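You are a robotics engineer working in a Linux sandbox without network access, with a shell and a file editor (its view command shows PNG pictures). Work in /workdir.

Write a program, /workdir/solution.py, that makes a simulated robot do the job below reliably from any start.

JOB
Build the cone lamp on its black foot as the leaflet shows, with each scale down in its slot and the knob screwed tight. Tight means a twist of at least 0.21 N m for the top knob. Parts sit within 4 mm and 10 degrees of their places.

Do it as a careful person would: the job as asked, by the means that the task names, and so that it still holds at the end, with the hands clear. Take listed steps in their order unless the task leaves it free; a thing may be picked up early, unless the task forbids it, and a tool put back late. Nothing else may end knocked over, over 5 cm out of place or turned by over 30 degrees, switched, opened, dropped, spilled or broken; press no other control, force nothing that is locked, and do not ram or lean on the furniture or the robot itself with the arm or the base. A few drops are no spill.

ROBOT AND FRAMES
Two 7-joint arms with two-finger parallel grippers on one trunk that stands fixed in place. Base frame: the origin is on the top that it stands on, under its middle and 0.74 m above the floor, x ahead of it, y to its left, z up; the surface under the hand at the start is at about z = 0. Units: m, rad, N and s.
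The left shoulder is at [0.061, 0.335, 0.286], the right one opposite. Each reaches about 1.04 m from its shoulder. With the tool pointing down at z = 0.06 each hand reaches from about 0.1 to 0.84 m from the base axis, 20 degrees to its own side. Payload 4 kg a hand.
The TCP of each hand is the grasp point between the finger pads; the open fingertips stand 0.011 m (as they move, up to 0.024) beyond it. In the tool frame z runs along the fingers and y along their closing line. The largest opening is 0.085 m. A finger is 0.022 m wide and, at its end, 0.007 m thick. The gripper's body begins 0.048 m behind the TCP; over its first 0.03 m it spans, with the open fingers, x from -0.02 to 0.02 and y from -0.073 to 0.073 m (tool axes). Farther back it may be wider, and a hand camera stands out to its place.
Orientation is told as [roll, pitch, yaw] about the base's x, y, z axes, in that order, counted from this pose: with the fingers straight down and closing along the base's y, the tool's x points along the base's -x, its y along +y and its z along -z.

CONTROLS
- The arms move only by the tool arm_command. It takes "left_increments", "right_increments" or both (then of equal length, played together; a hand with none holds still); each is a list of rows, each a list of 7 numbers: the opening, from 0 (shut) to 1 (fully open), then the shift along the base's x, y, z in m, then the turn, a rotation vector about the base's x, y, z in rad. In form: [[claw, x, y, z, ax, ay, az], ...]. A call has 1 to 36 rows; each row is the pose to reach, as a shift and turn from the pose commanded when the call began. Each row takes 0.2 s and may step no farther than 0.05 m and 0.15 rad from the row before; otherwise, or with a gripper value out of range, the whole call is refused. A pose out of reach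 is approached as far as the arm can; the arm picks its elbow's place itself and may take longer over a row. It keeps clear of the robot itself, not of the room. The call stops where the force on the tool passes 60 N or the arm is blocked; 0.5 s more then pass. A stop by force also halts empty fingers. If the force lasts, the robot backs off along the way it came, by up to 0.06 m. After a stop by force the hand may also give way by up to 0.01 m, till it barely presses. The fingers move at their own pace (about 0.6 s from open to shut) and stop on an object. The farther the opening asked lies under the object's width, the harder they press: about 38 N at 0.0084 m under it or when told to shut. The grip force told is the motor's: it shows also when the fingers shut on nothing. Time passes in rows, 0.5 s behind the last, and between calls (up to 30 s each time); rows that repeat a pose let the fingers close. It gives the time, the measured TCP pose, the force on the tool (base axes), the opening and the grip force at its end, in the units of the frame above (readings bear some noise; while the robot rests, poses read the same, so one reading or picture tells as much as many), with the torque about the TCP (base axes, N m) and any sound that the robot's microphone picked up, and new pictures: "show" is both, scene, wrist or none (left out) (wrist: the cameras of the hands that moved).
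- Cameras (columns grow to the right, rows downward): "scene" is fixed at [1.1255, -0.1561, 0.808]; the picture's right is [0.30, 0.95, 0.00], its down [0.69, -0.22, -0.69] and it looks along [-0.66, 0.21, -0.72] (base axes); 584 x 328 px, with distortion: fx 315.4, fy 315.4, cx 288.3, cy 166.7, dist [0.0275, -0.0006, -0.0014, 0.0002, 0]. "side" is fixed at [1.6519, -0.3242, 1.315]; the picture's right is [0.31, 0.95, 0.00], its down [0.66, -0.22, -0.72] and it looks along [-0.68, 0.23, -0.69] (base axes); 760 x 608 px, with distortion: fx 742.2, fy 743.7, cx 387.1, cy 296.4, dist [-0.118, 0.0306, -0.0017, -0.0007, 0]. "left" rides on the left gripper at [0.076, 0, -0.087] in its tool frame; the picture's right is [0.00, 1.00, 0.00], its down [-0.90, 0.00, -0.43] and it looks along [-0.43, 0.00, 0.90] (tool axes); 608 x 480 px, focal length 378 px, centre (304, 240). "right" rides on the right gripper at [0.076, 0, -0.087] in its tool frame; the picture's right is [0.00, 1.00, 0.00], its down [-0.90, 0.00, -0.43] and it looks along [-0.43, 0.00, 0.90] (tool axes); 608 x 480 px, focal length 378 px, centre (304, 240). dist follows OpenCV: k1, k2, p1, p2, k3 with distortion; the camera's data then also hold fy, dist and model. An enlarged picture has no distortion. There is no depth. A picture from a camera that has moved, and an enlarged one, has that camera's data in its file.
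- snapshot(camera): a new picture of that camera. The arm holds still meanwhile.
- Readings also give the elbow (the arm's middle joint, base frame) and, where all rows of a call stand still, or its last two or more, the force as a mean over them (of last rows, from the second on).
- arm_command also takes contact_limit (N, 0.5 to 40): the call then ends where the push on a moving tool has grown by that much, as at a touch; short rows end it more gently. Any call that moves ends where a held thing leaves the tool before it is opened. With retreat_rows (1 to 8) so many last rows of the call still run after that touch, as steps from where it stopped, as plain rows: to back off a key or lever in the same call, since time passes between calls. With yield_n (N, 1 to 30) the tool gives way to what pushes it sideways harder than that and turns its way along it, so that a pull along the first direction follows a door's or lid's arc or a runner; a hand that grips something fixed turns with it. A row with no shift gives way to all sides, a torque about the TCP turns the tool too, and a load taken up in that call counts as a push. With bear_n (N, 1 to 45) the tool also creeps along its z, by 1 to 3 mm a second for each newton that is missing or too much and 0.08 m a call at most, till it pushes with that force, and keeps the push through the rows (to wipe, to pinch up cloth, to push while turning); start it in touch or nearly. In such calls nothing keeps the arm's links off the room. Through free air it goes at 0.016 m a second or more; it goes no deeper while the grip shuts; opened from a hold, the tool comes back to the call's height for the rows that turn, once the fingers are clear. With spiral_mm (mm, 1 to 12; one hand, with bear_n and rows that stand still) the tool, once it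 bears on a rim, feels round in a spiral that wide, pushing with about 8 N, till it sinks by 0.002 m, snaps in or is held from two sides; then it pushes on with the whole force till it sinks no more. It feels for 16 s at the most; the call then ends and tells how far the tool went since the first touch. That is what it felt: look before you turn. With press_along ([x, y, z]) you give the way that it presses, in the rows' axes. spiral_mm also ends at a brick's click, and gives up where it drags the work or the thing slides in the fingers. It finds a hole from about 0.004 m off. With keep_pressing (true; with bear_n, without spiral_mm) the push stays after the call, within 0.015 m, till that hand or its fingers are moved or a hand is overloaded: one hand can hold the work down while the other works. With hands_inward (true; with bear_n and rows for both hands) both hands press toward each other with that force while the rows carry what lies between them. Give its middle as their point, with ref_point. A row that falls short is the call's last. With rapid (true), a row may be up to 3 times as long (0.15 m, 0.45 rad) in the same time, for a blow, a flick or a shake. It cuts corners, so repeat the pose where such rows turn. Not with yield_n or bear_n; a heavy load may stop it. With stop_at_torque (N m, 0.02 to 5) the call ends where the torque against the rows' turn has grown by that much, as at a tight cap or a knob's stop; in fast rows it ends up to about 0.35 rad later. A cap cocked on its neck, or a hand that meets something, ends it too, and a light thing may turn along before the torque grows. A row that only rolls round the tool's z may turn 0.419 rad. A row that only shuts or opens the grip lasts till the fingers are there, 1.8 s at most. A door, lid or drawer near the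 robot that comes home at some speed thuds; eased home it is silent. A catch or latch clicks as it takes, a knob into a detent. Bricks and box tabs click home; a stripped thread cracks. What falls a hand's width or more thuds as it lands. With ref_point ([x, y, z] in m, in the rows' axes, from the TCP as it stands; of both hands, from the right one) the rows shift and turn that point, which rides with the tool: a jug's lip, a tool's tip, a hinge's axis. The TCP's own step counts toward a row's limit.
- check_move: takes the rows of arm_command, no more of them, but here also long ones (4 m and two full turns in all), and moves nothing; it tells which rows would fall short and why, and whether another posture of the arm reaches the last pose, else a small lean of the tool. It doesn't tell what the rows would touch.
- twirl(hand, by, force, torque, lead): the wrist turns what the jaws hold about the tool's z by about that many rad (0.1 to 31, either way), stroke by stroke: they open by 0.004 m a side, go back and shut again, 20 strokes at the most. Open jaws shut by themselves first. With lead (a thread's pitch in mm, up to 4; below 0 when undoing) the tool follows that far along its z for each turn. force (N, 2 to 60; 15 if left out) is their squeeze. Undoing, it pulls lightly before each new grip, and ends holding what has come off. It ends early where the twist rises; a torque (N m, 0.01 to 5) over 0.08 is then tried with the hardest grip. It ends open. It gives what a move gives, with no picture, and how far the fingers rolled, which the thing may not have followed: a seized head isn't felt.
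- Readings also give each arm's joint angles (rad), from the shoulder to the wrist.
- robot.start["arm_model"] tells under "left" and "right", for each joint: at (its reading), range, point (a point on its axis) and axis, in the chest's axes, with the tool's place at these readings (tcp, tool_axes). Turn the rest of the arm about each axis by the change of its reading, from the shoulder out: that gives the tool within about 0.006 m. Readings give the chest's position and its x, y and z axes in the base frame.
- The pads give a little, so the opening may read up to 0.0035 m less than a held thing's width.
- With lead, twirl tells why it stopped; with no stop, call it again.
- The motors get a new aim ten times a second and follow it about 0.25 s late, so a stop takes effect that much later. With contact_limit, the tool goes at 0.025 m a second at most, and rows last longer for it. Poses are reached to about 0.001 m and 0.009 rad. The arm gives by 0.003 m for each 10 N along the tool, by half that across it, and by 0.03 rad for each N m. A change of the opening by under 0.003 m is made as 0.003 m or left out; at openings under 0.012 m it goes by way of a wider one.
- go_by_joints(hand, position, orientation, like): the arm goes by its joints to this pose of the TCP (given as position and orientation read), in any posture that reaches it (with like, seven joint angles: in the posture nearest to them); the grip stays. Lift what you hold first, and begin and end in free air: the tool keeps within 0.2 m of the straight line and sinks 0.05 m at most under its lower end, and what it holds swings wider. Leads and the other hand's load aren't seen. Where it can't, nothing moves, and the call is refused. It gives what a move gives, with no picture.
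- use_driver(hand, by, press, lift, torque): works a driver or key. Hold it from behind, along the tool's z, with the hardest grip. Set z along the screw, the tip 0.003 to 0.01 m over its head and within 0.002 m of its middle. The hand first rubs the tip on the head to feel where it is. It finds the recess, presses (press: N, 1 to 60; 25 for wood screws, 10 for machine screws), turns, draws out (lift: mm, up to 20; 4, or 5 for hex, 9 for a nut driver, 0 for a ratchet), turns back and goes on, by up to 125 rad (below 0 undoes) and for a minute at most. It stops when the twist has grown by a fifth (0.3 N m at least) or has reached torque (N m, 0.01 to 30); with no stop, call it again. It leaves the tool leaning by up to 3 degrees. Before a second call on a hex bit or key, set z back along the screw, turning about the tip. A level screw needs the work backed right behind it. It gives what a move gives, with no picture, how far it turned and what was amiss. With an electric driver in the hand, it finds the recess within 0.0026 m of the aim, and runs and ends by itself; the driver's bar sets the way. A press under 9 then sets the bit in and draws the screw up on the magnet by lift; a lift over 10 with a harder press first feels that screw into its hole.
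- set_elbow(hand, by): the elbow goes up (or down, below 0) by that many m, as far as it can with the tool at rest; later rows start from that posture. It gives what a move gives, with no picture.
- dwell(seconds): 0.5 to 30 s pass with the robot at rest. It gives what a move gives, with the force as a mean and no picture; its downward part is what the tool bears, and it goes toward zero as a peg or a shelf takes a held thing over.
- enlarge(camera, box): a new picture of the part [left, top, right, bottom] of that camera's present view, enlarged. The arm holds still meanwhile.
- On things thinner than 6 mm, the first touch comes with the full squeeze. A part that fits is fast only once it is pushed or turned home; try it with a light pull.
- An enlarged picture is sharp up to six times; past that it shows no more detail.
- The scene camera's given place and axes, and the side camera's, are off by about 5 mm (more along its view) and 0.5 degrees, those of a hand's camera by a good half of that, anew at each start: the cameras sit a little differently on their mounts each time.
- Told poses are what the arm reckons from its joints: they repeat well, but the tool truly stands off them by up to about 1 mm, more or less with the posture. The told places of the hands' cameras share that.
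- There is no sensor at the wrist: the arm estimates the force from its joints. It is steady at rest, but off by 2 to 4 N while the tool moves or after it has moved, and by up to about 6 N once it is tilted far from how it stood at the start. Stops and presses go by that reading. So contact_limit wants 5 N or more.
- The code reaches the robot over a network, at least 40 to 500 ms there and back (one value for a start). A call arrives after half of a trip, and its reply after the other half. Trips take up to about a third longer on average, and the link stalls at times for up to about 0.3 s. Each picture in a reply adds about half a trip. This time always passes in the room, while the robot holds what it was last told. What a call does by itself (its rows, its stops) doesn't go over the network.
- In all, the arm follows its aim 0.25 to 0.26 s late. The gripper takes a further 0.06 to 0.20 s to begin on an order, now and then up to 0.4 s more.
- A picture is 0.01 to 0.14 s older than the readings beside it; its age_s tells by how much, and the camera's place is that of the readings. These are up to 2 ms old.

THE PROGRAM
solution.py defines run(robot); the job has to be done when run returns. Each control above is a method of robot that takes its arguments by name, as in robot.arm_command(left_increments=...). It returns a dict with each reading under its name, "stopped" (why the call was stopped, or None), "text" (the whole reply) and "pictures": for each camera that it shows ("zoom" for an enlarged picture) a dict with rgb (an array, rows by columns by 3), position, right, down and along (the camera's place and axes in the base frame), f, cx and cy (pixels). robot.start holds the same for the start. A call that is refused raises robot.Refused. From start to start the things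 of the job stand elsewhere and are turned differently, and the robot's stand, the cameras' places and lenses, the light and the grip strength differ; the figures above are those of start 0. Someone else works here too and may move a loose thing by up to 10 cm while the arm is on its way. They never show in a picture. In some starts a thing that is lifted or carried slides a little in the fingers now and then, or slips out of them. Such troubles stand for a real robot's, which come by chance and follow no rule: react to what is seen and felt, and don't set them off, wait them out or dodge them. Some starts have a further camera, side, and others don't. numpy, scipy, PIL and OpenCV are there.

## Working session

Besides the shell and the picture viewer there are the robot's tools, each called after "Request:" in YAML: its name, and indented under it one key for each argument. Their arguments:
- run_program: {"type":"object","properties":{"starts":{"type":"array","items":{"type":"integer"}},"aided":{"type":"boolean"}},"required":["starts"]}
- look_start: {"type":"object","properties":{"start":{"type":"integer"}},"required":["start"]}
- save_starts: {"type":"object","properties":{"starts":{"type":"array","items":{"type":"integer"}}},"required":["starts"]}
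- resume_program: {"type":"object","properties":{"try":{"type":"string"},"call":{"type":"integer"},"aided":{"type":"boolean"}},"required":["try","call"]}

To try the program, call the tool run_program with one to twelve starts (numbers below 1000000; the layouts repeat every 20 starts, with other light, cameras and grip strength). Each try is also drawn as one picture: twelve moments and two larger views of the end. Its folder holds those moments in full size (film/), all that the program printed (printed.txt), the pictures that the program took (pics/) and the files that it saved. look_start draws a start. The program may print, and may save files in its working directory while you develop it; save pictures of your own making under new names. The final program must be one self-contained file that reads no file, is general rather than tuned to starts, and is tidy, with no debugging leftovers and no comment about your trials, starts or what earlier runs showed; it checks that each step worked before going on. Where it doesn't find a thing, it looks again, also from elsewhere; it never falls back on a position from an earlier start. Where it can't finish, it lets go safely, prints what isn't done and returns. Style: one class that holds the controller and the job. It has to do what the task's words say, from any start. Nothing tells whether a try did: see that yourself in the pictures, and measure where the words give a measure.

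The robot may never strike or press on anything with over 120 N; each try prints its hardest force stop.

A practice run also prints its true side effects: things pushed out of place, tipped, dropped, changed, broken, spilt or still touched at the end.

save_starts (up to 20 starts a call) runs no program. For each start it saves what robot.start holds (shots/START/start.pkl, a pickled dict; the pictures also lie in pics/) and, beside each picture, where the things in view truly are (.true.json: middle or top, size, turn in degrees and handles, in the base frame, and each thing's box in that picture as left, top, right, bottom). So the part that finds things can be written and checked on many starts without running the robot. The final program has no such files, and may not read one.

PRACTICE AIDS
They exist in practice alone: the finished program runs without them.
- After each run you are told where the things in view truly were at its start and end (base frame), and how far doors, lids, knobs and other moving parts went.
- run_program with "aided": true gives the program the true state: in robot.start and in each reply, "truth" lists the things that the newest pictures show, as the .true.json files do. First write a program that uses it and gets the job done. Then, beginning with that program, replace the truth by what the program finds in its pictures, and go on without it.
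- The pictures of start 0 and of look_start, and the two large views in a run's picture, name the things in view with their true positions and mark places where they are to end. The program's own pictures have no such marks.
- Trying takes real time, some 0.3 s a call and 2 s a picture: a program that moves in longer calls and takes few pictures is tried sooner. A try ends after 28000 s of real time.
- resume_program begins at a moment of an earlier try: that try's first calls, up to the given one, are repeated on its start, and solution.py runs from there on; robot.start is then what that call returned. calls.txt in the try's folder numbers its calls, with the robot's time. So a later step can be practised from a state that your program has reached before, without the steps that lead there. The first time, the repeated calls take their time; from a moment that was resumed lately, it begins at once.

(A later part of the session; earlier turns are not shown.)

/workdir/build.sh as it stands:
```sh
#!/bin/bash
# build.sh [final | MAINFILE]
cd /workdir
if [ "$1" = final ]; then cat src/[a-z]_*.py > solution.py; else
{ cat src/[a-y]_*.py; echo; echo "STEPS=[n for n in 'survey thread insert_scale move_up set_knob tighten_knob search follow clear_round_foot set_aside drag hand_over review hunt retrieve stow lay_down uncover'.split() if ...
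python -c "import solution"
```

```bash
cd /workdir && sed -n 780,1017p src/e_job.py; cat src/z_run.py
```

```text
        grips, tree = giver.load.shape.passing_grips, self.obstacles(giver.load)
        poses = pose(0.42, 0, 0.42) @ any_way(self.chance, 4000)
        giving, taking = poses[:, None] @ inv(giver.hold), poses[:, None] @ grips.tools
        costs = grips.costs + clash(grips.tools, grips.width + PLAY, inv(giver.hold), giver.grips.width + PLAY)
        for hand, tools, width in ((giver, giving, giver.grips.width), (taker, taking, grips.width)):
            costs = costs + self.effort(hand, tools, hand_balls(width), tree)
            costs += strain(hand.shoulder, tools @ pose(z=-0.11)) + 4 * tools[..., 1:3, 2] @ (hand.side, 0.5)
        if costs.min() > TOO_COSTLY:
            raise RuntimeError(f"the hands can't pass the {giver.load.shape.name} to each other")
        best, grip = np.unravel_index(costs.argmin(), costs.shape)
        return giving[best, 0], grips.tools[grip]

    def hand_over(self, part):
        """Takes a part by a makeshift and passes it to the other hand, which it gives."""
        plan = self.take(part, part.T[None], 0.03, self.makeshift(part))
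        giver, taker = sorted(self.hands, key=lambda hand: hand is not plan.hand)
        giving, grip = self.meeting(giver, taker)
        self.travel(giver, giving)
        with contextlib.suppress(RuntimeError):
            self.measure_hold(giver, self.look(giver, part))
        grips, origin = part.shape.passing_grips, part.origin
        for distance in (0.11, 0.045):
            lift = pose(*(-distance * (part.T @ grip)[:3, 2]))
            self.go(taker, lift @ part.T @ grip, grips.width + PLAY)
            if not self.inspect(taker, part):
                raise RuntimeError(f"the {part.shape.name} doesn't show in the fingers")
            giver.hold = inv(self.tcp(giver)) @ part.T
        if not self.grasp(taker, part, grips, grip, lift):
            raise RuntimeError(f"the {part.shape.name} could not be handed over")
        giver.load, part.origin = None, origin
        self.set_fingers(giver, giver.grips.width + PLAY)
        self.glide(giver, giver.aim @ pose(z=-0.11))
        return taker

    def recover(self):
        """Empties the hands."""
        for hand in self.hands:
            with contextlib.suppress(RuntimeError):
                if hand.load:
                    self.stow(hand)
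            if hand.load:
                self.lay_down(hand)

    def attempt(self, step, *arguments, tries=8):
        """Runs a step, and begins it anew where it went wrong."""
        for tries_left in reversed(range(tries)):
            try:
                self.recover()
                return step(*arguments)
            except self.troubles as trouble:
                if not tries_left:
                    raise
                print(f"Trying again: {trouble}.")

    # ------------------------------------------------------------ the steps of the leaflet

    def make_reachable(self, part, goals, rise, limit=TOO_COSTLY, scene=None):
        """Finds a loose part if it is lost, and moves it or what is in its way until it can be brought to a goal."""
        for bound in (limit, limit, limit, TOO_COSTLY, TOO_COSTLY):
            if not part.seen:
                self.search(part)
            if part.seat or self.plan(part, goals, rise, scene=scene).cost < bound:
                return
            self.set_aside(part)

    def thread(self, part):
        """Puts the sleeve or a ring on the post, down to what is there already."""
        places = self.places(part)
        height = places[0, 2, 3]
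        rise = POST_TOP + 0.014 - height
        self.make_reachable(part, self.foot.T @ places, rise)
        if not part.seat:
            plan = self.take(part, self.foot.T @ places, rise)
            self.put(plan.hand, self.foot, places[plan.index], HEX_TOP - height, rise)
        part.T = pose(*self.foot.T[:2, 3], height, rz=heading(part.T))
        self.things.sort(key=lambda thing: thing is part)
        hand = self.nearest_hand(part)
        self.set_fingers(hand, WIDEST)
        if not self.check_lamp(hand, turn=0.1 * bool(part.shape.fold)):
            part.seat, part.seen = None, False
            raise RuntimeError(f"the {part.shape.name} doesn't show on the post")

    def nearest_hand(self, thing):
        return min(self.hands, key=lambda hand: norm((hand.aim - thing.T)[:3, 3]))

    def clear_round_foot(self):
        """Moves the loose parts to which the shade would bar the way; one that can't be moved yet waits its turn."""
        goals = self.foot.T @ pose(z=POST_TOP, rz=np.arange(12) * 30 * DEG)
        for tier, part in enumerate((*self.rings[1:], self.knob), 1):
            later = self.others(self.sleeve, *self.rings[:tier], *itertools.chain(*self.scales[:tier]))
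            with contextlib.suppress(*self.troubles):
                self.attempt(self.make_reachable, part, goals, 0.01, 5, [*later, Record(shape=SHADE, T=self.foot.T)],
                             tries=3)

    def insert_scale(self, ring, scales):
        """Brings the next scale to a slot of its ring; one that can't go there is put into a better place first."""
        waiting, slots = [scale for scale in scales if scale.seat is not ring], self.vacant(ring)
        for scale in waiting:
            if not scale.seat:
                return self.retrieve(scale)
        if not waiting:
            return
        costs = np.minimum([[plan.cost for plan in self.plans(scale, ring.T @ slots, 0.02)] for scale in waiting], 100)
        k, slot = min(zip(*linear_sum_assignment(costs)), key=lambda pair: costs[pair])
        scale = waiting[k]
        if costs[k, slot] > TOO_COSTLY:
            return self.move_up(scale, self.vacancies(*self.racks), ring.T @ slots[slot])
        hand = self.take(scale, ring.T @ slots[[slot]], 0.02).hand
        self.put(hand, ring, slots[slot], TAB, 0.02)
        self.set_fingers(hand, WIDEST)
        if not self.confirm(scale, self.check_lamp(hand, scale, turn=0.08) or self.look(hand, scale)):
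            raise RuntimeError(f"a {scale.shape.name} doesn't sit in its slot")

    def move_up(self, scale, homes, goal):
        """Puts a scale into that one of some homes from which it is best brought to a goal."""
        if not homes:
            raise RuntimeError(f"there is no way to bring the {scale.shape.name} to its place")
        places = np.array([rack.T @ slot for rack, slot in homes])
        onward = [self.plan(Record(shape=scale.shape, T=T, seat=scale.seat), goal[None], 0.02).cost for T in places]
        best = np.argmin(np.add(onward, [plan.cost for plan in self.plans(scale, places, 0.02)]))
        self.put(self.take(scale, places[[best]], 0.02).hand, *homes[best], TAB, 0.02)

    def retrieve(self, scale):
        """Finds a fallen scale and puts it into a vacant slot; where its head is out of reach it changes hands."""
        self.search(scale)
        if scale.seat:
            return
        for base, slot in self.homes(scale):
            if base.seat and self.sits(scale.T, base.T @ slot, 8.5 * MM, 25 * DEG):
                return self.straighten(scale, base, slot)
        goals, grips = np.array([base.T @ slot for base, slot in self.homes(scale)]), scale.shape.steep_grips
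        if self.plan(scale, goals, 0.02, grips).cost < TOO_COSTLY:
            self.stow(self.take(scale, goals, 0.02, grips).hand)
        elif self.makeshift(scale):
            self.stow(self.hand_over(scale))
        elif not (self.drag(scale) or self.uncover(scale)):
            raise RuntimeError(f"there is no way to take the fallen {scale.shape.name}")

    def straighten(self, scale, ring, slot):
        """Pushes a scale home that stands cocked in a slot; a pull would take the ring along."""
        goal = ring.T @ slot
        hand = self.seize(scale, goal[None], 0.02, scale.shape.steep_grips).hand
        for height in (scale.T[2, 3] - goal[2, 3], -2.5 * MM):
            self.feel(hand, pose(z=height) @ goal @ inv(hand.hold), 9, 1.5 * MM)
        self.release(hand, ring)

    def confirm(self, scale, view):
        """Tells whether a scale shows down in its slot; if it doesn't, it counts as loose."""
        slot = scale.seat.T @ scale.seat.slots[self.slot_of(scale)]
        fit = refine(scale.shape, slot, [view], (0.001, 0.001, 0.003, 0.03, 0.05, 0.03), 2 * MM, self.screens(scale))
        scale.T = fit.T
        if merit(fit) < 0.3 or not self.sits(fit.T, slot):
            scale.seat = None
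        return bool(scale.seat)

    def review(self, ring):
        """Looks at a full ring from above, and tells whether all its scales sit in their slots."""
        hand, scales = self.nearest_hand(ring), self.seated_on(ring)
        self.station(hand, *ring.T[:2, 3], 0.42, hand.side * 135)
        if not self.check_lamp(hand, turn=0.08):
            self.follow(ring)
        view = self.look(hand, *scales)
        return all([self.confirm(scale, view) for scale in scales])

    def fill(self, tier):
        """Brings scales to a ring until all its slots are seen to hold one."""
        ring, scales = self.rings[tier], self.scales[tier]
        for _ in range(3 * len(scales) + 3):
            if len(self.vacant(ring)):
                self.attempt(self.insert_scale, ring, scales)
            elif self.attempt(self.review, ring):
                return
        raise RuntimeError(f"not all {scales[0].shape.name}s sit in their slots")

    def set_knob(self):
        """Slips the knob over the stud, down to where the thread begins."""
        places, rise = self.places(self.knob), POST_TOP + 0.014 - THREAD_TOP
        self.make_reachable(self.knob, self.foot.T @ places, rise)
        if self.knob.seat:
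            return
        plan = self.take(self.knob, self.foot.T @ places, rise)
        hand = plan.hand
        for _ in range(4):
            final = self.hover(hand, self.foot, places[plan.index], rise) @ inv(hand.hold)
            self.glide(hand, pose(z=rise - 0.011) @ final)
            self.feel(hand, pose(z=-2 * MM) @ final, 7, 2 * MM)
            if self.knob.T[2, 3] > THREAD_TOP + 3 * MM:
                self.move(hand, np.array([hand.aim] * 3), bear_n=8, spiral_mm=3, press_along=[0, 0, -1])
            if self.knob.T[2, 3] < THREAD_TOP + 3 * MM:
                return self.release(hand, self.foot)
            self.feel(hand, pose(z=rise) @ final, 30)
        raise RuntimeError("the knob doesn't go over the stud")

    def tighten_knob(self):
        """Turns the knob down until it is seen on its seat and has taken the twist."""
        grips, tight = KNOB.turning_grips, False
        for _ in range(8):
            self.knob.T = pose(*self.knob.T[:3, 3], rz=heading(self.knob.T))
            plan = self.plan(self.knob, self.knob.T[None], 0.03, grips)
            hand, grip = plan.hand, pose(rz=heading(self.knob.T)) @ plan.grip
            self.travel(hand, pose(z=0.03) @ self.knob.T @ plan.grip, grips.width + PLAY)
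            if not self.inspect(hand, self.knob):
                self.follow(self.foot)
                continue
            if tight and self.knob.T[2, 3] < HEX_TOP + 2 * MM:
                return
            self.glide(hand, pose(*self.knob.T[:3, 3]) @ grip)
            reply = self.call("twirl", hand=hand.name, by=25, torque=TWIST, lead=1)
            tight = "torque asked for" in (reply["stopped"] or "")
            hand.aim, hand.trust, hand.opening = self.tcp(hand), 1, max(self.width(hand), grips.width + PLAY)
            self.knob.T[2, 3] = max(hand.aim[2, 3] - grip[2, 3], HEX_TOP)
            self.glide(hand, pose(z=0.03) @ hand.aim @ pose(rz=-0.2 * hand.side * self.joints(hand)[6]))
        raise RuntimeError("the knob is not tight")

    def build(self):
        """Does the job; where it can't go on, it lets go and tells what is left."""
        steps = [("finding the parts", partial(self.attempt, self.survey)),
                 ("making room", self.clear_round_foot),
                 ("the sleeve", lambda: self.attempt(self.thread, self.sleeve))]
        for tier, (plate, kind) in enumerate(zip(RINGS, SCALES)):
            steps += [(f"the {plate.name}", lambda tier=tier: self.attempt(self.thread, self.rings[tier])),
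                      (f"the {kind.name}s", partial(self.fill, tier))]
        steps += [("the knob", partial(self.attempt, self.set_knob)),
                  ("tightening the knob", partial(self.attempt, self.tighten_knob))]
        try:
            while steps:
                steps[0][1]()
                steps.pop(0)
            print("The lamp is built and the knob is tight.")
        except self.troubles as trouble:
            print(f"Stopping: {trouble}. Not done: {', '.join(name for name, _ in steps)}.")
        self.withdraw()

    def withdraw(self):
        """Leaves both hands empty and clear of everything."""
        for step in (self.recover, *(partial(self.park, hand) for hand in self.hands)):
            with contextlib.suppress(*self.troubles):
                step()


def run(robot):
    cv2.setNumThreads(1)
    Lamp(robot).build()
```

```bash
cd /workdir && cat src/b_models.py; cat t48.py; cat x14.py
```

```text
# ---------------------------------------------------------------- the hand

CAMERA = pose(0.076, 0, -0.087) @ pose(ry=-25.46 * DEG) @ pose(rz=90 * DEG)


def fingertip(opening):
    """How far the fingertips stand beyond the TCP at an opening."""
    return np.interp(opening, [0, 0.03, 0.056, 0.07, 0.085], [0.0245, 0.0238, 0.0205, 0.017, 0.011])


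def finger_faces(opening):
    half, tip = opening / MM / 2, fingertip(opening) / MM
    boxes = [((-11, 11), (half, half + 7), (tip - 38, tip)), ((-13, 13), (half + 2, half + 14), (tip - 45, tip - 12)),
             ((-19, 19), (half + 4, half + 28), (-60, tip - 38))]
    return np.concatenate([block(x, side * np.array(y), z).faces for x, y, z in boxes for side in (1, -1)])


def hand_balls(opening):
    """The hand as balls in the tool frame: centre, radius and the room that each should keep."""
    half, tip = opening / MM / 2, fingertip(opening) / MM
    body, swing = 28 + 0.8 * half, 0.58 - np.arcsin((half - 5.7) / 57.5)
    outer_link = np.linspace((30.6 + 31.7 * np.cos(swing), 31.7 * np.sin(swing) - 83.5), (half + 25, tip - 51), 5)
    groups = [*(((-7, 7), [y], [z], 7, 5) for y, z in outer_link),
              ((-7.4, 0, 7.4), [half + 3.5], [tip - 3.6], 3.6, 1.5),
              ((-7.4, 0, 7.4), [half + 3.5], tip - np.array([10, 17, 25, 33]), 3.7, 3),
              ((-6, 6), [half + 8], tip - np.array([19, 30, 40]), 7, 4),
              ((-7, 7), [half + 16], (-29, -44), 13, 6),
              ((-10, 10), (body / 5, body * 3 / 5, body), (-58, -72), 11, 7),
              ((75, 95), [12], (-90, -108), 15, 10),
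              ((-42,), [14], (-95, -118), 17, 10),
              ((-18, 18), [18], [-98], 21, 10),
              ((0,), [0], (-130, -170, -210, -250), 46, 15),
              ((0,), [0], [-310], 62, 20)]
    return MM * np.unique([(x, side * y, z, radius, room) for xs, ys, zs, radius, room in groups
                           for x, y, z, side in itertools.product(xs, ys, zs, (1, -1))], axis=0)


def crowding(gaps, room):
    """A cost for the worst of some gaps that should each keep some room."""
    worst = np.maximum(1 - gaps / room, 0).max(-1, initial=0)
    return 5 * worst ** 2 + 50 * (worst > 1)


def clash(tools, opening, other_tool, other_opening):
    """For poses of one hand, a cost for coming close to the other hand."""
    ours, theirs = hand_balls(opening), hand_balls(other_opening)
    gaps = length(carry(inv(other_tool) @ tools, ours[:, :3])[:, :, None] - theirs[:, :3]) - theirs[:, 3]
    return crowding(gaps.min(-1) - ours[:, 3], 2 * ours[:, 4])


# ---------------------------------------------------------------- the kit, in mm
# A rest is a way in which a part lies on a level surface: its pose there, and the point, the
# width and the hue of a spot on it that stands out from above. Redness is log(red / green).
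# A makeshift is a kind of grip that only serves to pass a part to the other hand.

DARK, WHITE, BROWN = (-0.33, -0.33, -0.33), (0, 0, 1), (1.5, -1.7, -0.3)


def steep(*tilts):
    """Tilts of the hand, in degrees, with costs that favour an upright one."""
    return {tilt: np.sqrt(abs(tilt)) / 4 + 0.2 * (tilt > 0) for tilt in tilts}


def round_grips(width, floor, tilts, sides=24, ends=(pose(),), flat=None):
    """Ways to hold a round part by a wall whose free height begins at floor.

    A twelve-sided wall is best held by its flats, one of which faces the yaw given as flat.
    """
    tools, costs = [], []
    for (tilt, cost), yaw, end in itertools.product(tilts.items(), np.arange(sides) * 2 * np.pi / sides, ends):
        corner = np.clip(tilt / 45, -1, 1) * 7 * MM
        low = 4 * MM + (7 * MM - abs(corner)) * abs(np.sin(tilt * DEG))
        tools.append(end @ pose(z=floor * MM + low) @ tool(yaw, tilt * DEG)
                     @ pose(-corner, 0, 4 * MM - fingertip(width * MM)))
        costs.append(cost + (flat is not None and 1.5 * abs(np.sin(6 * (yaw - flat * DEG)))))
    return Record(tools=np.array(tools), costs=np.array(costs), width=width * MM)


def hooks(holes, yaw):
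    """Ways to set a corner of the shut fingertips over one of some holes, with the hand leaning roughly along yaw."""
    corners = [pose(x * 11 * MM, y * 7 * MM, fingertip(0), rz=np.arctan2(-y, -x)) for x in (1, -1) for y in (1, -1)]
    leans = tool(yaw + np.arange(-90, 91, 30)[:, None] * DEG, np.array([-35, -45]) * DEG).reshape(-1, 1, 4, 4)
    return (pose(*holes.T)[:, None, None] @ leans @ inv(corners)).reshape(-1, 4, 4)


def pushers(points, yaw):
    """Ways to set the shut fingertips just over the mat, behind a thing that is to be pushed along yaw."""
    middle, tilts = pose(*points.mean(0)[:2], MAT_TOP, rz=yaw), np.array([0, -25, 25, -45, 45, -62]) * DEG
    x, y, _ = carry(inv(middle), points).T
    tips = pose(x[np.abs(y) < 0.012].min() - np.array([[0.018], [0.03]]), 0, (3 + 11 * np.abs(np.sin(tilts))) * MM)
    leans = tool(np.arange(12)[:, None, None] * 30 * DEG, tilts)
    return (middle @ tips @ leans @ pose(z=-fingertip(0))).reshape(-1, 4, 4)


def head_grips(slants):
    """Ways to hold a scale by its head, clear of the leaf's neck and with the leaf in view."""
    back = 7.2 + slants / 8 + np.minimum(slants + 20, 0) / 10
    tips = pose(-back * MM, 0, (1.8 + np.abs(slants) / 8) * MM, ry=slants * DEG)
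    return Record(tools=tips @ tool(np.pi) @ pose(z=-fingertip(12 * MM)), costs=np.abs(slants) / 8, width=12 * MM)


def leaf_grips(grid):
    """Ways to hold a scale across its leaf, and ways to pinch the leaf's rim."""
    def ways(frames, slants, width, depth):
        tips = np.array(frames)[:, None, None] @ pose(ry=slants * DEG)[:, None] @ pose(rz=np.array([0, np.pi]))
        return Record(tools=tips.reshape(-1, 4, 4) @ pose(z=depth - fingertip(width)), width=width,
                      costs=np.tile(np.repeat(np.abs(np.sin(slants * DEG)), 2), len(frames)))

    grid = grid * MM
    along = unit(np.gradient(grid, axis=0))
    width, rims = 2 * grid[:, -1, 1].max(), []
    widest = grid[:, -1, 1] > width / 2 - 0.3 * MM
    x, _, z = along[widest, -1].mean(0)
    middle = pose(*(grid[widest, -1].mean(0) * (1, 0, 1)), ry=np.arctan2(-z, x))
    for row, (edge, inner) in itertools.product(range(5, 10), ((0, 1), (-1, -2))):
        inward = unit(grid[row, inner] - grid[row, edge])
        normal = unit(np.cross(inward, along[row, inner]))
        rims.append(pose(*grid[row, edge]))
        rims[-1][:3, :3] = np.c_[np.cross(normal, inward), normal, inward]
    slants = np.arange(-45, 46, 15)
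    return [ways([middle], np.r_[slants, slants + 180], width, 6 * MM), ways(rims, slants[1:-1], 3 * MM, 13 * MM)]


def ring(name, radius, slot_radius, slot_angles, hub, grips):
    slots = pose(rz=np.array(slot_angles) * DEG) @ pose(x=slot_radius * MM, z=10 * MM)
    mouths = [outline(carry(slot, oblong((-3.2, 3.2), (-5.2, 5.2), 0) * MM) / MM, 1) for slot in slots]
    body = [plain(lathe([(0, 0), (radius, 0), (radius, 10), (0, 10)])), outline(polygon(6.2, hub, 6), 1),
            outline(polygon(radius, 10, 120), 0)]
    if hub > 10:
        body += [plain(lathe([(15, 10), (15, hub), (0, hub)])), outline(polygon(15, hub, 48), -1)]
    return join(*body, *mouths, name=name, slots=slots, height=hub * MM, fold=len(slots), grips=grips,
                redness=(0.0, 0.55), rests=[(pose(), (0, 0, hub), 12, DARK)])


def scale(name, camber, stations):
    tab = skin([oblong((0, 0), (0, 0), -9.5), oblong((-1.8, 1.8), (-3.8, 3.8), -9.5),
                oblong((-3, 3), (-5, 5), -8.3), oblong((-3, 3), (-5, 5), 0)])
    grid, grips = leaf(stations, camber), head_grips(np.arange(-20, 21, 5))
    return join(HEAD, plain(tab), skin(grid), name=name, rests=[], grips=grips, passing_grips=grips,
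                steep_grips=head_grips(np.arange(-45, 21, 5)), makeshifts=leaf_grips(grid))


def rack(kind, rows):
    slots = np.array([pose(rz=row * np.pi) @ pose(0.016, y) for row in range(rows) for y in (-0.1, 0, 0.1)])
    board = join(plain(block((-25, 25), (-135, 135), (-10, 0))), plain(block((-6, 6), (-125, 125), (-92, -10))),
                 outline(oblong((-25, 25), (-135, 135), 0), 0), name="rack", slots=slots, kind=kind)
    return join(board, *(moved(slot, kind) for slot in slots), board=board, slots=slots, fold=rows,
                name=f"rack of {kind.name}s", rests=[(pose(), (17.5, 0, 14), 13, DARK)])


HEAD = skin([oblong((1, 1), (0, 0), 0), oblong((-6, 9), (-6, 6), 0), oblong((-6, 9), (-6, 6), 13.3),
             oblong((-5.3, 8.3), (-5.3, 5.3), 14), oblong((1, 1), (0, 0), 14)])
FOOT = join(lathe([(55.9, 10), (55.9, 24.5), (53, 28), (45, 30), (0, 30)]),
            lathe([(6, 30), (6, 197), (4.55, 200), (0, 200)], 6),
            lathe([(2.85, 200), (2.85, 217), (2.05, 218), (0, 218)], 12), name="foot")
FOOT_RIM = join(outline(polygon(55.9, 24.5, 64), 1), name="foot", fold=0,
                rests=[(pose(z=-10 * MM), (0, 0, 24.5), 112, DARK)])
POST_TIP = join(*(outline(polygon(*size), -1) for size in ((6, 197, 6), (4.55, 200, 6), (2.05, 218, 16))))
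SLEEVE = join(lathe([(0, 0), (17, 0), (17, 85), (0, 85)], 48), outline(polygon(7.5, 85), 1),
              outline(polygon(7.5, 0)[::-1], 1), name="sleeve", height=85 * MM, fold=0, redness=(-0.2, 0.35),
              grips=round_grips(34, 60, {-60: 0, -52: 0.3, -70: 0.3, 50: 1, 60: 1, -25: 1, 0: 1}, 24,
                                (pose(), pose(z=85 * MM, rx=np.pi))),
              rests=[(pose(), (0, 0, 85), 15, DARK), (pose(z=17 * MM, ry=90 * DEG), (0, 0, 42), 40, WHITE)])
KNOB = join(lathe([(0, 0), (9, 0), (9, 19)]), lathe([(0, 19), (15.8, 19), (15.8, 30), (8, 34), (0, 34)], 16),
            outline(polygon(15.8, 30, 16), 0), outline(polygon(3.3, 0, 16)[::-1], 1),
            name="knob", height=34 * MM, fold=16, redness=(0.3, 1.2),
            grips=round_grips(31.5, 18, steep(0, -8, 8, -15, 15, -25, 25, -40, 40, -55, 55, -70, 70), 48),
            turning_grips=round_grips(31.5, 19, {0: 0}, 16), passing_grips=round_grips(31.5, 19, {0: 0}, 16),
            makeshifts=[round_grips(18, -14, steep(0, -10, 10, -20, 20), 16, [pose(rx=np.pi)])],
            rests=[(pose(), (0, 0, 28), 31, BROWN), (pose(z=34 * MM, rx=np.pi), (0, 0, 24), 31, BROWN),
                   (pose(z=8.5 * MM, ry=71 * DEG), (0, 0, 25), 26, BROWN)])
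RINGS = [
    ring("large ring", 56, 46, range(0, 360, 60), 40,
         round_grips(30, 15, {-35: 0, -45: 0.5, 35: 1, 0: 0.5}, flat=15)),
    ring("medium ring", 46, 36, range(30, 360, 60), 35,
         round_grips(30, 14, {0: 0.2, -25: 0, -40: 0.5, 25: 1}, flat=15)),
    ring("small ring", 29, 20, range(0, 360, 120), 10,
         round_grips(58, 1.8, steep(0, -10, 10, -20, 20, -35, 40, -48, -55, -62), 36, flat=0))]
SCALES = [
    scale("large scale", 0.0071, [
        (5.5, 10.4, 5.8), (11.1, 10.2, 9.1), (16.0, 7.8, 16.2), (20.0, 3.1, 23.0), (24.4, -3.7, 28.9),
        (28.2, -11.5, 31.6), (31.2, -20.1, 33.6), (33.4, -29.0, 33.6), (35.4, -38.5, 33.1),
        (37.2, -48.0, 29.3), (38.8, -57.5, 24.4), (40.3, -67.6, 13.4), (41.5, -77.7, 1.4)]),
    scale("medium scale", 0.0084, [
        (5.5, 10.4, 5.7), (10.5, 10.2, 8.3), (15.1, 8.1, 11.7), (19.6, 4.9, 17.2), (25.1, 0.1, 24.6),
        (30.3, -5.8, 28.4), (34.9, -12.6, 31.1), (38.6, -20.0, 32.1), (42.1, -28.0, 32.1),
        (45.1, -36.3, 29.0), (47.5, -44.6, 24.1), (49.5, -53.6, 14.2), (51.0, -62.7, 1.1)]),
    scale("small scale", 0.0081, [
        (5.5, 10.4, 5.6), (9.6, 10.5, 7.8), (13.6, 9.4, 10.2), (17.6, 7.5, 15.1), (22.8, 4.4, 23.8),
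        (27.9, 0.6, 28.4), (32.8, -4.0, 31.7), (37.3, -9.0, 32.7), (41.6, -14.7, 32.8),
        (45.5, -20.6, 30.1), (49.1, -26.8, 26.2), (52.3, -33.6, 17.2), (55.0, -40.6, 2.4)])]
RACKS = [rack(kind, rows) for kind, rows in zip(SCALES, (2, 2, 1))]
LEAFLET = join(plain(skin([[(x, y, z) for x in (-240, 340)] for y, z in ((-185, 0), (-262, 295), (-335, 295))])),
               name="leaflet")
PEG = join(plain(block((-79, -74), (113, 118), (10, 24))), name="peg on the mat")
SHADE = join(plain(lathe([(56, 47), (88, 47), (88, 120), (75, 160), (29, 213)])), name="finished shade")
MAT_TOP, RACK_TOP, FOOT_TOP, HEX_TOP, POST_TOP = 10 * MM, 101.7 * MM, 30.3 * MM, 200 * MM, 218 * MM
THREAD_TOP, TAB = 205.5 * MM, 9.5 * MM
from vo import *
import re
runs={}
for f in sorted(glob.glob('runs/0[345]*/log.txt')):
    m=re.search(r'clear_round_foot  #(\d+)',open(f).read()); r=f.split('/')[1]
    if m and open(f).read(6)=='survey' and os.path.exists(f'runs/{r}/v15.pkl') and int(r[:3])>=32 and os.path.exists(f'runs/{r}/state{m[1]}.pkl'): runs[r]=int(m[1])
def make(p):
    w,h,cx,cs,r,ln=p
    a=outline(oblong((-210,210),(0,297),0),0); a.edges=a.edges[::3].copy(); a.edges[:,0]*=w/210; a.edges[:,1]*=h/297
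    b=outline(polygon(33,0)[::-1],1); b.edges[:,:2]=b.edges[:,:2]*r/33+np.array([cx,cs])*MM
    return join(moved(pose(rx=(90+ln)*DEG),join(a,b)),name='leaflet')
P=eval(sys.argv[1]); ims=[]
for r,n in sorted(runs.items(),key=lambda a:int(a[0].split('start')[1])%20)[::int(sys.argv[2])]:
    d=state(r,n); views=[V(r,k) for k in (1,2,3,15,9)]; k=int(r.split('start')[1])%20
    for v in views: v.T=v.told@d.hands[v.hand=='right'].mount
    T=d.kit@pose(.04,-.225); S=make(P)
    f=locate(S,T,views,T@spread(x=(.09,4*MM),y=(.05,4*MM),rz=(.25,.02)),(.01,.01,.002,.01,1e-4,.05),4*MM)
    print(k,r,six(inv(d.kit)@f.T).round(),round(f.share,2),f.count,end=' ')
    if len(sys.argv)>3: print(fitparams(make,P,views,f.T,[0,1,5],reach=(8,5,3,2))[0],end='')
    print(); ims+=[draw(v,S,f.T) for v in views[-2:]]
sheet(ims[:6],3,450,355)
def inject(d, rng):
    """d.doom=part: it is let fall after a random number of rows of its next carry"""
    plain_move=d.move; d.doom=None; d.rows=0
    def move(hand,poses,**k):
        if hand.load is not None and hand.load is d.doom and not k and hand.aim[2,3]>.05:
            if len(poses)>=d.rows:
                d.doom=None; plain_move(hand,poses[:max(d.rows,1)])
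                part=hand.load; log('DROP',part.shape.name,where(part.T),'kit',carry(inv(d.kit),part.T[None,:3,3])*1000); hand.load=None
                hand.opening=hand.grips.width+0.012; plain_move(hand,np.array([hand.aim]*4)); hand.load=part; d.lose(hand)
            d.rows-=len(poses)
        return plain_move(hand,poses,**k)
    d.__dict__['move']=move
def _save(self):
    class P(pickle.Pickler):
        def persistent_id(s, o): return next((i for i, x in enumerate(ALL) if o is x), None)
    with open(f'state{self.calls}.pkl', 'wb') as f: P(f).dump({k: v for k, v in self.__dict__.items() if k not in ('robot', 'readings', 'cpu', 'troubles', 'move', 'grasp')})
Dev.save=_save
def _drags(self,part):
    r=list(Lamp.drags(self,part)); b=min(r,key=lambda c:c.cost); self.save()
    log(f'   drags {part.shape.name} kit {carry(inv(self.kit),part.T[None,:3,3])*1000} cost {b.cost:.1f} {b.hand.name} hooked {b.hooked} way {b.way@self.kit[:3,:3]*1000} lean {180-lean(b.ends[0])/DEG:.0f}'); return r
Dev.drags=_drags
def quiet():
    global print
    print=lambda *a,**k: builtins.print(*a,**k) if 'file' in k else log('  SAY',*a)
def MAIN(d):
    quiet(); rng=np.random.default_rng(int(d.robot.start['pictures']['left']['rgb'].astype(int).sum())); inject(d,rng)
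    plain=d.grasp
    def grasp(hand,part,*a):
        r=plain(hand,part,*a); d.doom=None; d.late=False
        if r and rng.random()<(0.08 if is_scale(part) else 0.2 if part.shape.fold==6 else 0.45):
            if rng.random()<.25: d.late=True
            else: d.doom=part; d.rows=int(rng.integers(2,11))
        return r
    d.__dict__['grasp']=grasp
    def hover(self,hand,*a):
        r=Lamp.hover(self,hand,*a)
        if self.late: self.late=False; self.doom=hand.load; self.rows=0; self.glide(hand,hand.aim)
        return r
    Dev.hover=hover
    d.build()
```

```bash
cd /workdir; (time python t48.py "[210.7,300,-126,46,33.7,25.8]" 1) 2>&1 | tail -60
```

```text
0 032_start40 [  37. -242.    3.    2.   -0.   -1.] 0.92 664 
0 034_start60 [  36. -241.    5.    2.    0.   -1.] 0.9 664 
0 047_start120 [  36. -242.    6.    0.    0.   -1.] 0.77 631 
0 051_start140 [  36. -242.    4.    2.   -0.   -1.] 0.93 663 
1 034_start41 [  90. -202.    6.    0.    0.    5.] 0.41 808 
1 050_start121 [  97. -202.    2.   -0.   -0.    5.] 0.42 784 
1 051_start141 [  90. -201.    7.    1.    0.    5.] 0.41 761 
2 032_start42 [  97. -198.    5.    1.    0.    0.] 0.35 794 
2 034_start62 [  93. -200.    0.    0.   -0.    0.] 0.37 844 
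2 047_start122 [  92. -198.    4.    1.    0.    0.] 0.42 816 
3 034_start43 [ -39. -235.    5.    2.   -0.   -6.] 0.88 501 
3 050_start123 [ 115. -252.    5.   -0.    0.   -6.] 0.4 673 
4 032_start44 [  93. -191.    5.    2.    0.   -1.] 0.89 843 
4 036_start64 [  93. -191.    6.    1.   -0.   -1.] 0.85 846 
4 037_start64 [  93. -191.    6.    2.    0.   -1.] 0.81 842 
4 047_start124 [  93. -191.    6.    2.   -0.   -1.] 0.87 821 
5 034_start45 [ -22. -241.    4.    1.    0.    9.] 0.82 520 
5 050_start125 [ -22. -243.    2.    2.    0.    9.] 0.88 536 
5 051_start125 [ -22. -243.    2.    2.    0.    9.] 0.89 546 
6 036_start66 [  74. -230.    5.    2.   -0.   -8.] 0.89 784 
7 036_start67 [  15. -210.    5.    1.   -0.   -5.] 0.9 657 
7 037_start67 [  15. -210.    5.    2.   -0.   -5.] 0.88 659 
7 047_start127 [  15. -210.    5.    1.   -0.   -5.] 0.81 684 
8 034_start48 [  20. -230.    5.    2.   -0.   -9.] 0.94 600 
8 050_start128 [  19. -230.    5.    1.   -0.   -9.] 0.86 641 
9 034_start49 [  71. -207.    5.    2.   -0.   -0.] 0.83 796 
9 036_start69 [  71. -208.    4.    2.   -0.   -0.] 0.91 833 
9 037_start69 [  71. -207.    4.    2.   -0.   -0.] 0.92 821 
9 051_start149 [  71. -207.    4.    2.   -0.   -0.] 0.88 793 
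10 036_start70 [ -14. -206.    4.    3.    0.    0.] 0.92 589 
10 037_start70 [ -14. -206.    4.    2.    0.    0.] 0.92 584 
10 050_start130 [ -14. -205.    4.    2.    0.    1.] 0.77 583 
11 034_start51 [  24. -214.    3.    2.   -0.   -4.] 0.85 708 
11 037_start71 [  24. -213.    4.    3.   -0.   -4.] 0.86 690 
11 047_start131 [  24. -213.    5.    2.   -0.   -4.] 0.92 756 
11 051_start151 [  24. -213.    6.    2.   -0.   -4.] 0.93 665 
12 036_start72 [ -20. -195.    4.    2.   -0.   -1.] 0.83 597 
12 047_start132 [ -18. -194.    3.    1.   -0.   -1.] 0.73 601 
13 034_start53 [ -15. -231.    4.    2.   -0.   -6.] 0.93 566 
13 040_start113 [ -16. -231.    5.    1.   -0.   -6.] 0.82 562 
13 047_start133 [ -15. -231.    4.    2.   -0.   -6.] 0.91 593 
13 051_start153 [ -15. -231.    3.    2.   -0.   -6.] 0.88 573 
14 037_start74 [ 102. -204.    5.    2.   -0.   -3.] 0.87 811 
15 050_start135 [  97. -197.    5.    2.   -0.   -3.] 0.88 806 
16 034_start56 [ -25. -220.    7.    1.    0.   -2.] 0.77 586 
16 050_start136 [ -24. -222.    3.    2.   -0.   -2.] 0.88 563 
17 032_start37 [  51. -208.    6.    1.    0.    5.] 0.76 742 
17 034_start57 [  51. -208.    4.    1.    0.    5.] 0.87 756 
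17 047_start137 [  51. -208.    4.    2.    0.    5.] 0.9 750 
18 034_start58 [  52. -235.    6.    1.   -0.   -7.] 0.87 783 
18 051_start158 [  52. -235.    7.    1.   -0.   -7.] 0.8 747 
19 040_start119 [ -41. -209.    4.    2.    0.    4.] 0.92 577 
19 050_start139 [ 114. -199.    4.    0.    0.    4.] 0.4 804 
19 051_start159 [ -41. -210.    1.    3.    0.    4.] 0.79 558 

real	0m25.125s
user	0m21.503s
sys	0m0.553s
```

```bash
cd /workdir && cat t32.py; (time python t32.py) 2>&1 | tail -40
```

```text
from vo import *
import re,time, multiprocessing as mp
runs={}
for f in sorted(glob.glob('runs/0[234]*/log.txt')):
    m=re.search(r'clear_round_foot  #(\d+)',open(f).read()); r=f.split('/')[1]
    if m and int(r[:3])>=32 and os.path.exists(f'runs/{r}/state{m[1]}.pkl'): runs[int(r.split('start')[1])%20]=(r,int(m[1]))
runs[20]=('050_start125',162)
def job(k):
    d=state(*runs[k]); out=f'{k:2d} {runs[k][0]:13s}'
    goals=d.foot.T@pose(z=POST_TOP,rz=np.arange(12)*30*DEG)
    for tier,part in enumerate((*d.rings[1:],d.knob),1):
        later=d.others(d.sleeve, *d.rings[:tier], *itertools.chain(*d.scales[:tier]))+[Record(shape=SHADE,T=d.foot.T)]
        c=d.plan(part,goals,.01,scene=later).cost; out+=f' | {part.shape.name[:5]} {c:.1f}'
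        if c>5:
            c=d.plan(part,np.concatenate(d.free_places(part)),.03).cost; out+=f' aside {c:.1f}'
            if c>10:
                b=min(d.drags(part),key=lambda c:c.cost); out+=f' ms {bool(d.makeshift(part))} drag {b.cost:.1f} {b.hooked} {(b.way@d.kit[:3,:3]*1000).round()[:2]}'
    out+=f' | sleeve {d.plan(d.sleeve,np.concatenate([goals,goals@pose(z=SLEEVE.height,rx=np.pi)]),.01).cost:.1f} large {d.plan(d.rings[0],goals,.01,scene=d.others(d.sleeve)).cost:.1f}'
    return out
if __name__=='__main__':
    with mp.Pool(os.cpu_count()) as p: print('\n'.join(p.map(job,sorted(runs),1)))
 0 047_start120  | mediu 0.1 | small 0.0 | knob 80.7 aside 0.1 | sleeve 0.4 large 0.3
 1 034_start41   | mediu 0.1 | small 0.1 | knob 0.1 | sleeve 0.4 large 0.3
 2 047_start122  | mediu 0.1 | small 0.0 | knob 1.0 | sleeve 0.4 large 0.3
 3 034_start43   | mediu 0.1 | small 0.0 | knob 0.2 | sleeve 0.4 large 0.3
 4 047_start124  | mediu 0.1 | small 0.0 | knob 0.1 | sleeve 0.4 large 0.3
 5 034_start45   | mediu 0.1 | small 2.5 | knob 1.8 | sleeve 0.7 large 0.3
 6 036_start66   | mediu 0.1 | small 1.5 | knob 0.0 | sleeve 0.7 large 0.3
 7 047_start127  | mediu 0.1 | small 1.1 | knob 0.4 | sleeve 0.5 large 0.3
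 8 034_start48   | mediu 0.1 | small 0.0 | knob 0.1 | sleeve 0.4 large 0.3
 9 037_start69   | mediu 0.1 | small 1.1 | knob 62.9 aside 0.1 | sleeve 0.4 large 0.3
10 037_start70   | mediu 0.1 | small 0.0 | knob 1.3 | sleeve 0.4 large 0.3
11 047_start131  | mediu 0.1 | small 0.1 | knob 3.0 | sleeve 0.4 large 0.3
12 047_start132  | mediu 0.1 | small 0.4 | knob 0.4 | sleeve 0.4 large 0.3
13 047_start133  | mediu 0.1 | small 90.2 aside 5.9 | knob 603.3 aside 726.2 ms True drag 402.6 False [43. 42.] | sleeve 0.3 large 0.3
14 037_start74   | mediu 1.8 | small 0.0 | knob 1.0 | sleeve 0.4 large 0.3
16 034_start56   | mediu 0.1 | small 0.0 | knob 0.0 | sleeve 0.4 large 0.3
17 047_start137  | mediu 0.1 | small 93.5 aside 66.5 ms False drag 17.5 True [ 31. 116.] | knob 0.1 | sleeve 0.4 large 0.3
18 034_start58   | mediu 0.1 | small 2.5 | knob 2.5 | sleeve 0.4 large 0.3
19 040_start119  | mediu 0.1 | small 0.0 | knob 2.0 | sleeve 0.6 large 0.3
20 050_start125  | mediu 0.1 | small 2.5 | knob 3.6 | sleeve 0.7 large 0.3

real	1m19.502s
user	2m10.609s
sys	0m3.079s
```

```bash
cd /workdir && sed -i 's/T=d.kit@pose(.04,-.225)/T=d.kit@pose(.05,-.22,.005)/; s/x=(.09,4\*MM)/x=(.13,4*MM)/' t48.py && (time python t48.py "[210.7,300,-126,46,33.7,27.5]" 1) 2>&1 | awk '{print $1,$2,$3,$4,$5,$6,$7,$8,$9,$10,$11}' | head -60
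```

```text
0 032_start40 [ 37. -242. 3. 1. -0. -1.] 0.93 663
0 034_start60 [ 36. -241. 6. 0. 0. -1.] 0.9 663
0 047_start120 [ 36. -241. 7. -0. 0. -1.] 0.78 627
0 051_start140 [ 36. -241. 5. 0. -0. -1.] 0.94 661
1 034_start41 [ 90. -201. 7. 0. 0. 5.] 0.42 807
1 050_start121 [ 94. -202. 4. 0. 0. 5.] 0.4 784
1 051_start141 [ 92. -201. 8. 0. 0. 5.] 0.41 764
2 032_start42 [ 97. -197. 7. 0. -0. 0.] 0.37 793
2 034_start62 [ 94. -199. 2. 1. 0. 0.] 0.37 836
2 047_start122 [ 94. -197. 5. 1. 0. 0.] 0.41 824
3 034_start43 [ -39. -235. 5. 1. -0. -6.] 0.9 501
3 050_start123 [ 107. -249. 9. -0. 0. -6.] 0.42 672
4 032_start44 [ 93. -191. 5. 1. -0. -1.] 0.9 844
4 036_start64 [ 93. -191. 6. 0. -0. -1.] 0.85 846
4 037_start64 [ 93. -191. 6. 1. -0. -1.] 0.82 842
4 047_start124 [ 93. -191. 6. 0. -0. -1.] 0.87 822
5 034_start45 [ -22. -241. 5. 1. 0. 9.] 0.85 518
5 050_start125 [ -22. -242. 3. 1. 0. 9.] 0.9 534
5 051_start125 [ -22. -243. 2. 1. 0. 9.] 0.9 546
6 036_start66 [ 74. -229. 5. 1. -0. -8.] 0.89 783
7 036_start67 [ 15. -209. 6. 0. -0. -5.] 0.9 658
7 037_start67 [ 15. -210. 5. 0. -0. -5.] 0.89 658
7 047_start127 [ 15. -210. 5. 0. -0. -5.] 0.82 683
8 034_start48 [ 20. -230. 5. 0. -0. -10.] 0.94 601
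8 050_start128 [ 19. -230. 6. 0. -0. -9.] 0.87 640
9 034_start49 [ 71. -207. 6. 1. 0. -1.] 0.84 796
9 036_start69 [ 71. -207. 4. 0. -0. -0.] 0.91 832
9 037_start69 [ 71. -207. 5. 0. -0. -0.] 0.92 820
9 051_start149 [ 71. -207. 5. 1. -0. -1.] 0.89 792
10 036_start70 [ -14. -206. 4. 1. 0. 0.] 0.93 589
10 037_start70 [ -14. -206. 4. 1. 0. 0.] 0.94 582
10 050_start130 [ -14. -205. 4. 1. -0. 1.] 0.78 582
11 034_start51 [ 24. -214. 4. 1. -0. -4.] 0.86 712
11 037_start71 [ 24. -213. 4. 2. -0. -4.] 0.87 691
11 047_start131 [ 24. -213. 5. 1. -0. -4.] 0.91 766
11 051_start151 [ 24. -213. 6. 0. -0. -4.] 0.93 665
12 036_start72 [ -20. -194. 4. 1. -0. -1.] 0.85 594
12 047_start132 [ -18. -194. 4. 0. -0. -1.] 0.73 602
13 034_start53 [ -15. -231. 4. 1. -0. -6.] 0.94 566
13 040_start113 [ -16. -231. 6. 0. -0. -6.] 0.83 561
13 047_start133 [ -15. -231. 4. 1. -0. -6.] 0.92 594
13 051_start153 [ -15. -231. 4. 1. -0. -6.] 0.89 572
14 037_start74 [ 102. -203. 5. 0. -0. -3.] 0.87 810
15 050_start135 [ 97. -197. 5. 1. -0. -3.] 0.88 807
16 034_start56 [ -25. -219. 8. -0. 0. -2.] 0.78 584
16 050_start136 [ -24. -222. 4. 1. -0. -2.] 0.89 562
17 032_start37 [ 51. -208. 7. 0. 0. 5.] 0.76 741
17 034_start57 [ 51. -208. 4. -0. -0. 5.] 0.87 757
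17 047_start137 [ 51. -208. 5. 0. 0. 5.] 0.9 750
18 034_start58 [ 52. -235. 7. -0. 0. -7.] 0.87 783
18 051_start158 [ 52. -234. 8. 0. -0. -7.] 0.8 746
19 040_start119 [ -41. -209. 4. 1. 0. 4.] 0.94 576
19 050_start139 [ 115. -204. 4. 0. 0. 1.] 0.34 795
19 051_start159 [ 113. -198. 6. -0. -0. 4.] 0.38 806
          
real 0m27.466s         
user 0m23.543s         
sys 0m0.443s         
```

```bash
cd /workdir && sed -i 's/((-185, 0), (-262, 295), (-335, 295))/((-185, 0), (-300, 295), (-335, 295))/; s/for x in (-240, 340)\]/for x in (-265, 340)]/' src/b_models.py && grep -n LEAFLET src/b_models.py && ./build.sh && python t32.py
```

```text
195:LEAFLET = join(plain(skin([[(x, y, z) for x in (-265, 340)] for y, z in ((-185, 0), (-300, 295), (-335, 295))])),
 0 047_start120  | mediu 0.1 | small 0.0 | knob 80.7 aside 0.1 | sleeve 0.4 large 0.3
 1 034_start41   | mediu 0.1 | small 0.1 | knob 0.1 | sleeve 0.4 large 0.3
 2 047_start122  | mediu 0.1 | small 0.0 | knob 1.0 | sleeve 0.4 large 0.3
 3 034_start43   | mediu 0.1 | small 0.0 | knob 0.2 | sleeve 0.4 large 0.3
 4 047_start124  | mediu 0.1 | small 0.0 | knob 0.1 | sleeve 0.4 large 0.3
 5 034_start45   | mediu 0.1 | small 2.5 | knob 1.8 | sleeve 0.7 large 0.3
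 6 036_start66   | mediu 0.1 | small 1.5 | knob 0.0 | sleeve 0.7 large 0.3
 7 047_start127  | mediu 0.1 | small 1.1 | knob 0.4 | sleeve 0.5 large 0.3
 8 034_start48   | mediu 0.1 | small 0.0 | knob 0.1 | sleeve 0.4 large 0.3
 9 037_start69   | mediu 0.1 | small 1.1 | knob 64.4 aside 0.1 | sleeve 0.4 large 0.3
10 037_start70   | mediu 0.1 | small 0.0 | knob 1.3 | sleeve 0.4 large 0.3
11 047_start131  | mediu 0.1 | small 0.1 | knob 3.0 | sleeve 0.4 large 0.3
12 047_start132  | mediu 0.1 | small 0.4 | knob 0.4 | sleeve 0.4 large 0.3
13 047_start133  | mediu 0.1 | small 90.2 aside 5.9 | knob 603.3 aside 726.2 ms True drag 402.6 False [43. 42.] | sleeve 0.3 large 0.3
14 037_start74   | mediu 1.8 | small 0.0 | knob 1.0 | sleeve 0.4 large 0.3
16 034_start56   | mediu 0.1 | small 0.0 | knob 0.0 | sleeve 0.4 large 0.3
17 047_start137  | mediu 0.1 | small 93.5 aside 66.5 ms False drag 17.5 True [ 31. 116.] | knob 0.1 | sleeve 0.4 large 0.3
18 034_start58   | mediu 0.1 | small 2.5 | knob 1.0 | sleeve 0.4 large 0.3
19 040_start119  | mediu 0.1 | small 0.0 | knob 2.0 | sleeve 0.6 large 0.3
20 050_start125  | mediu 0.1 | small 2.5 | knob 3.6 | sleeve 0.7 large 0.3
```

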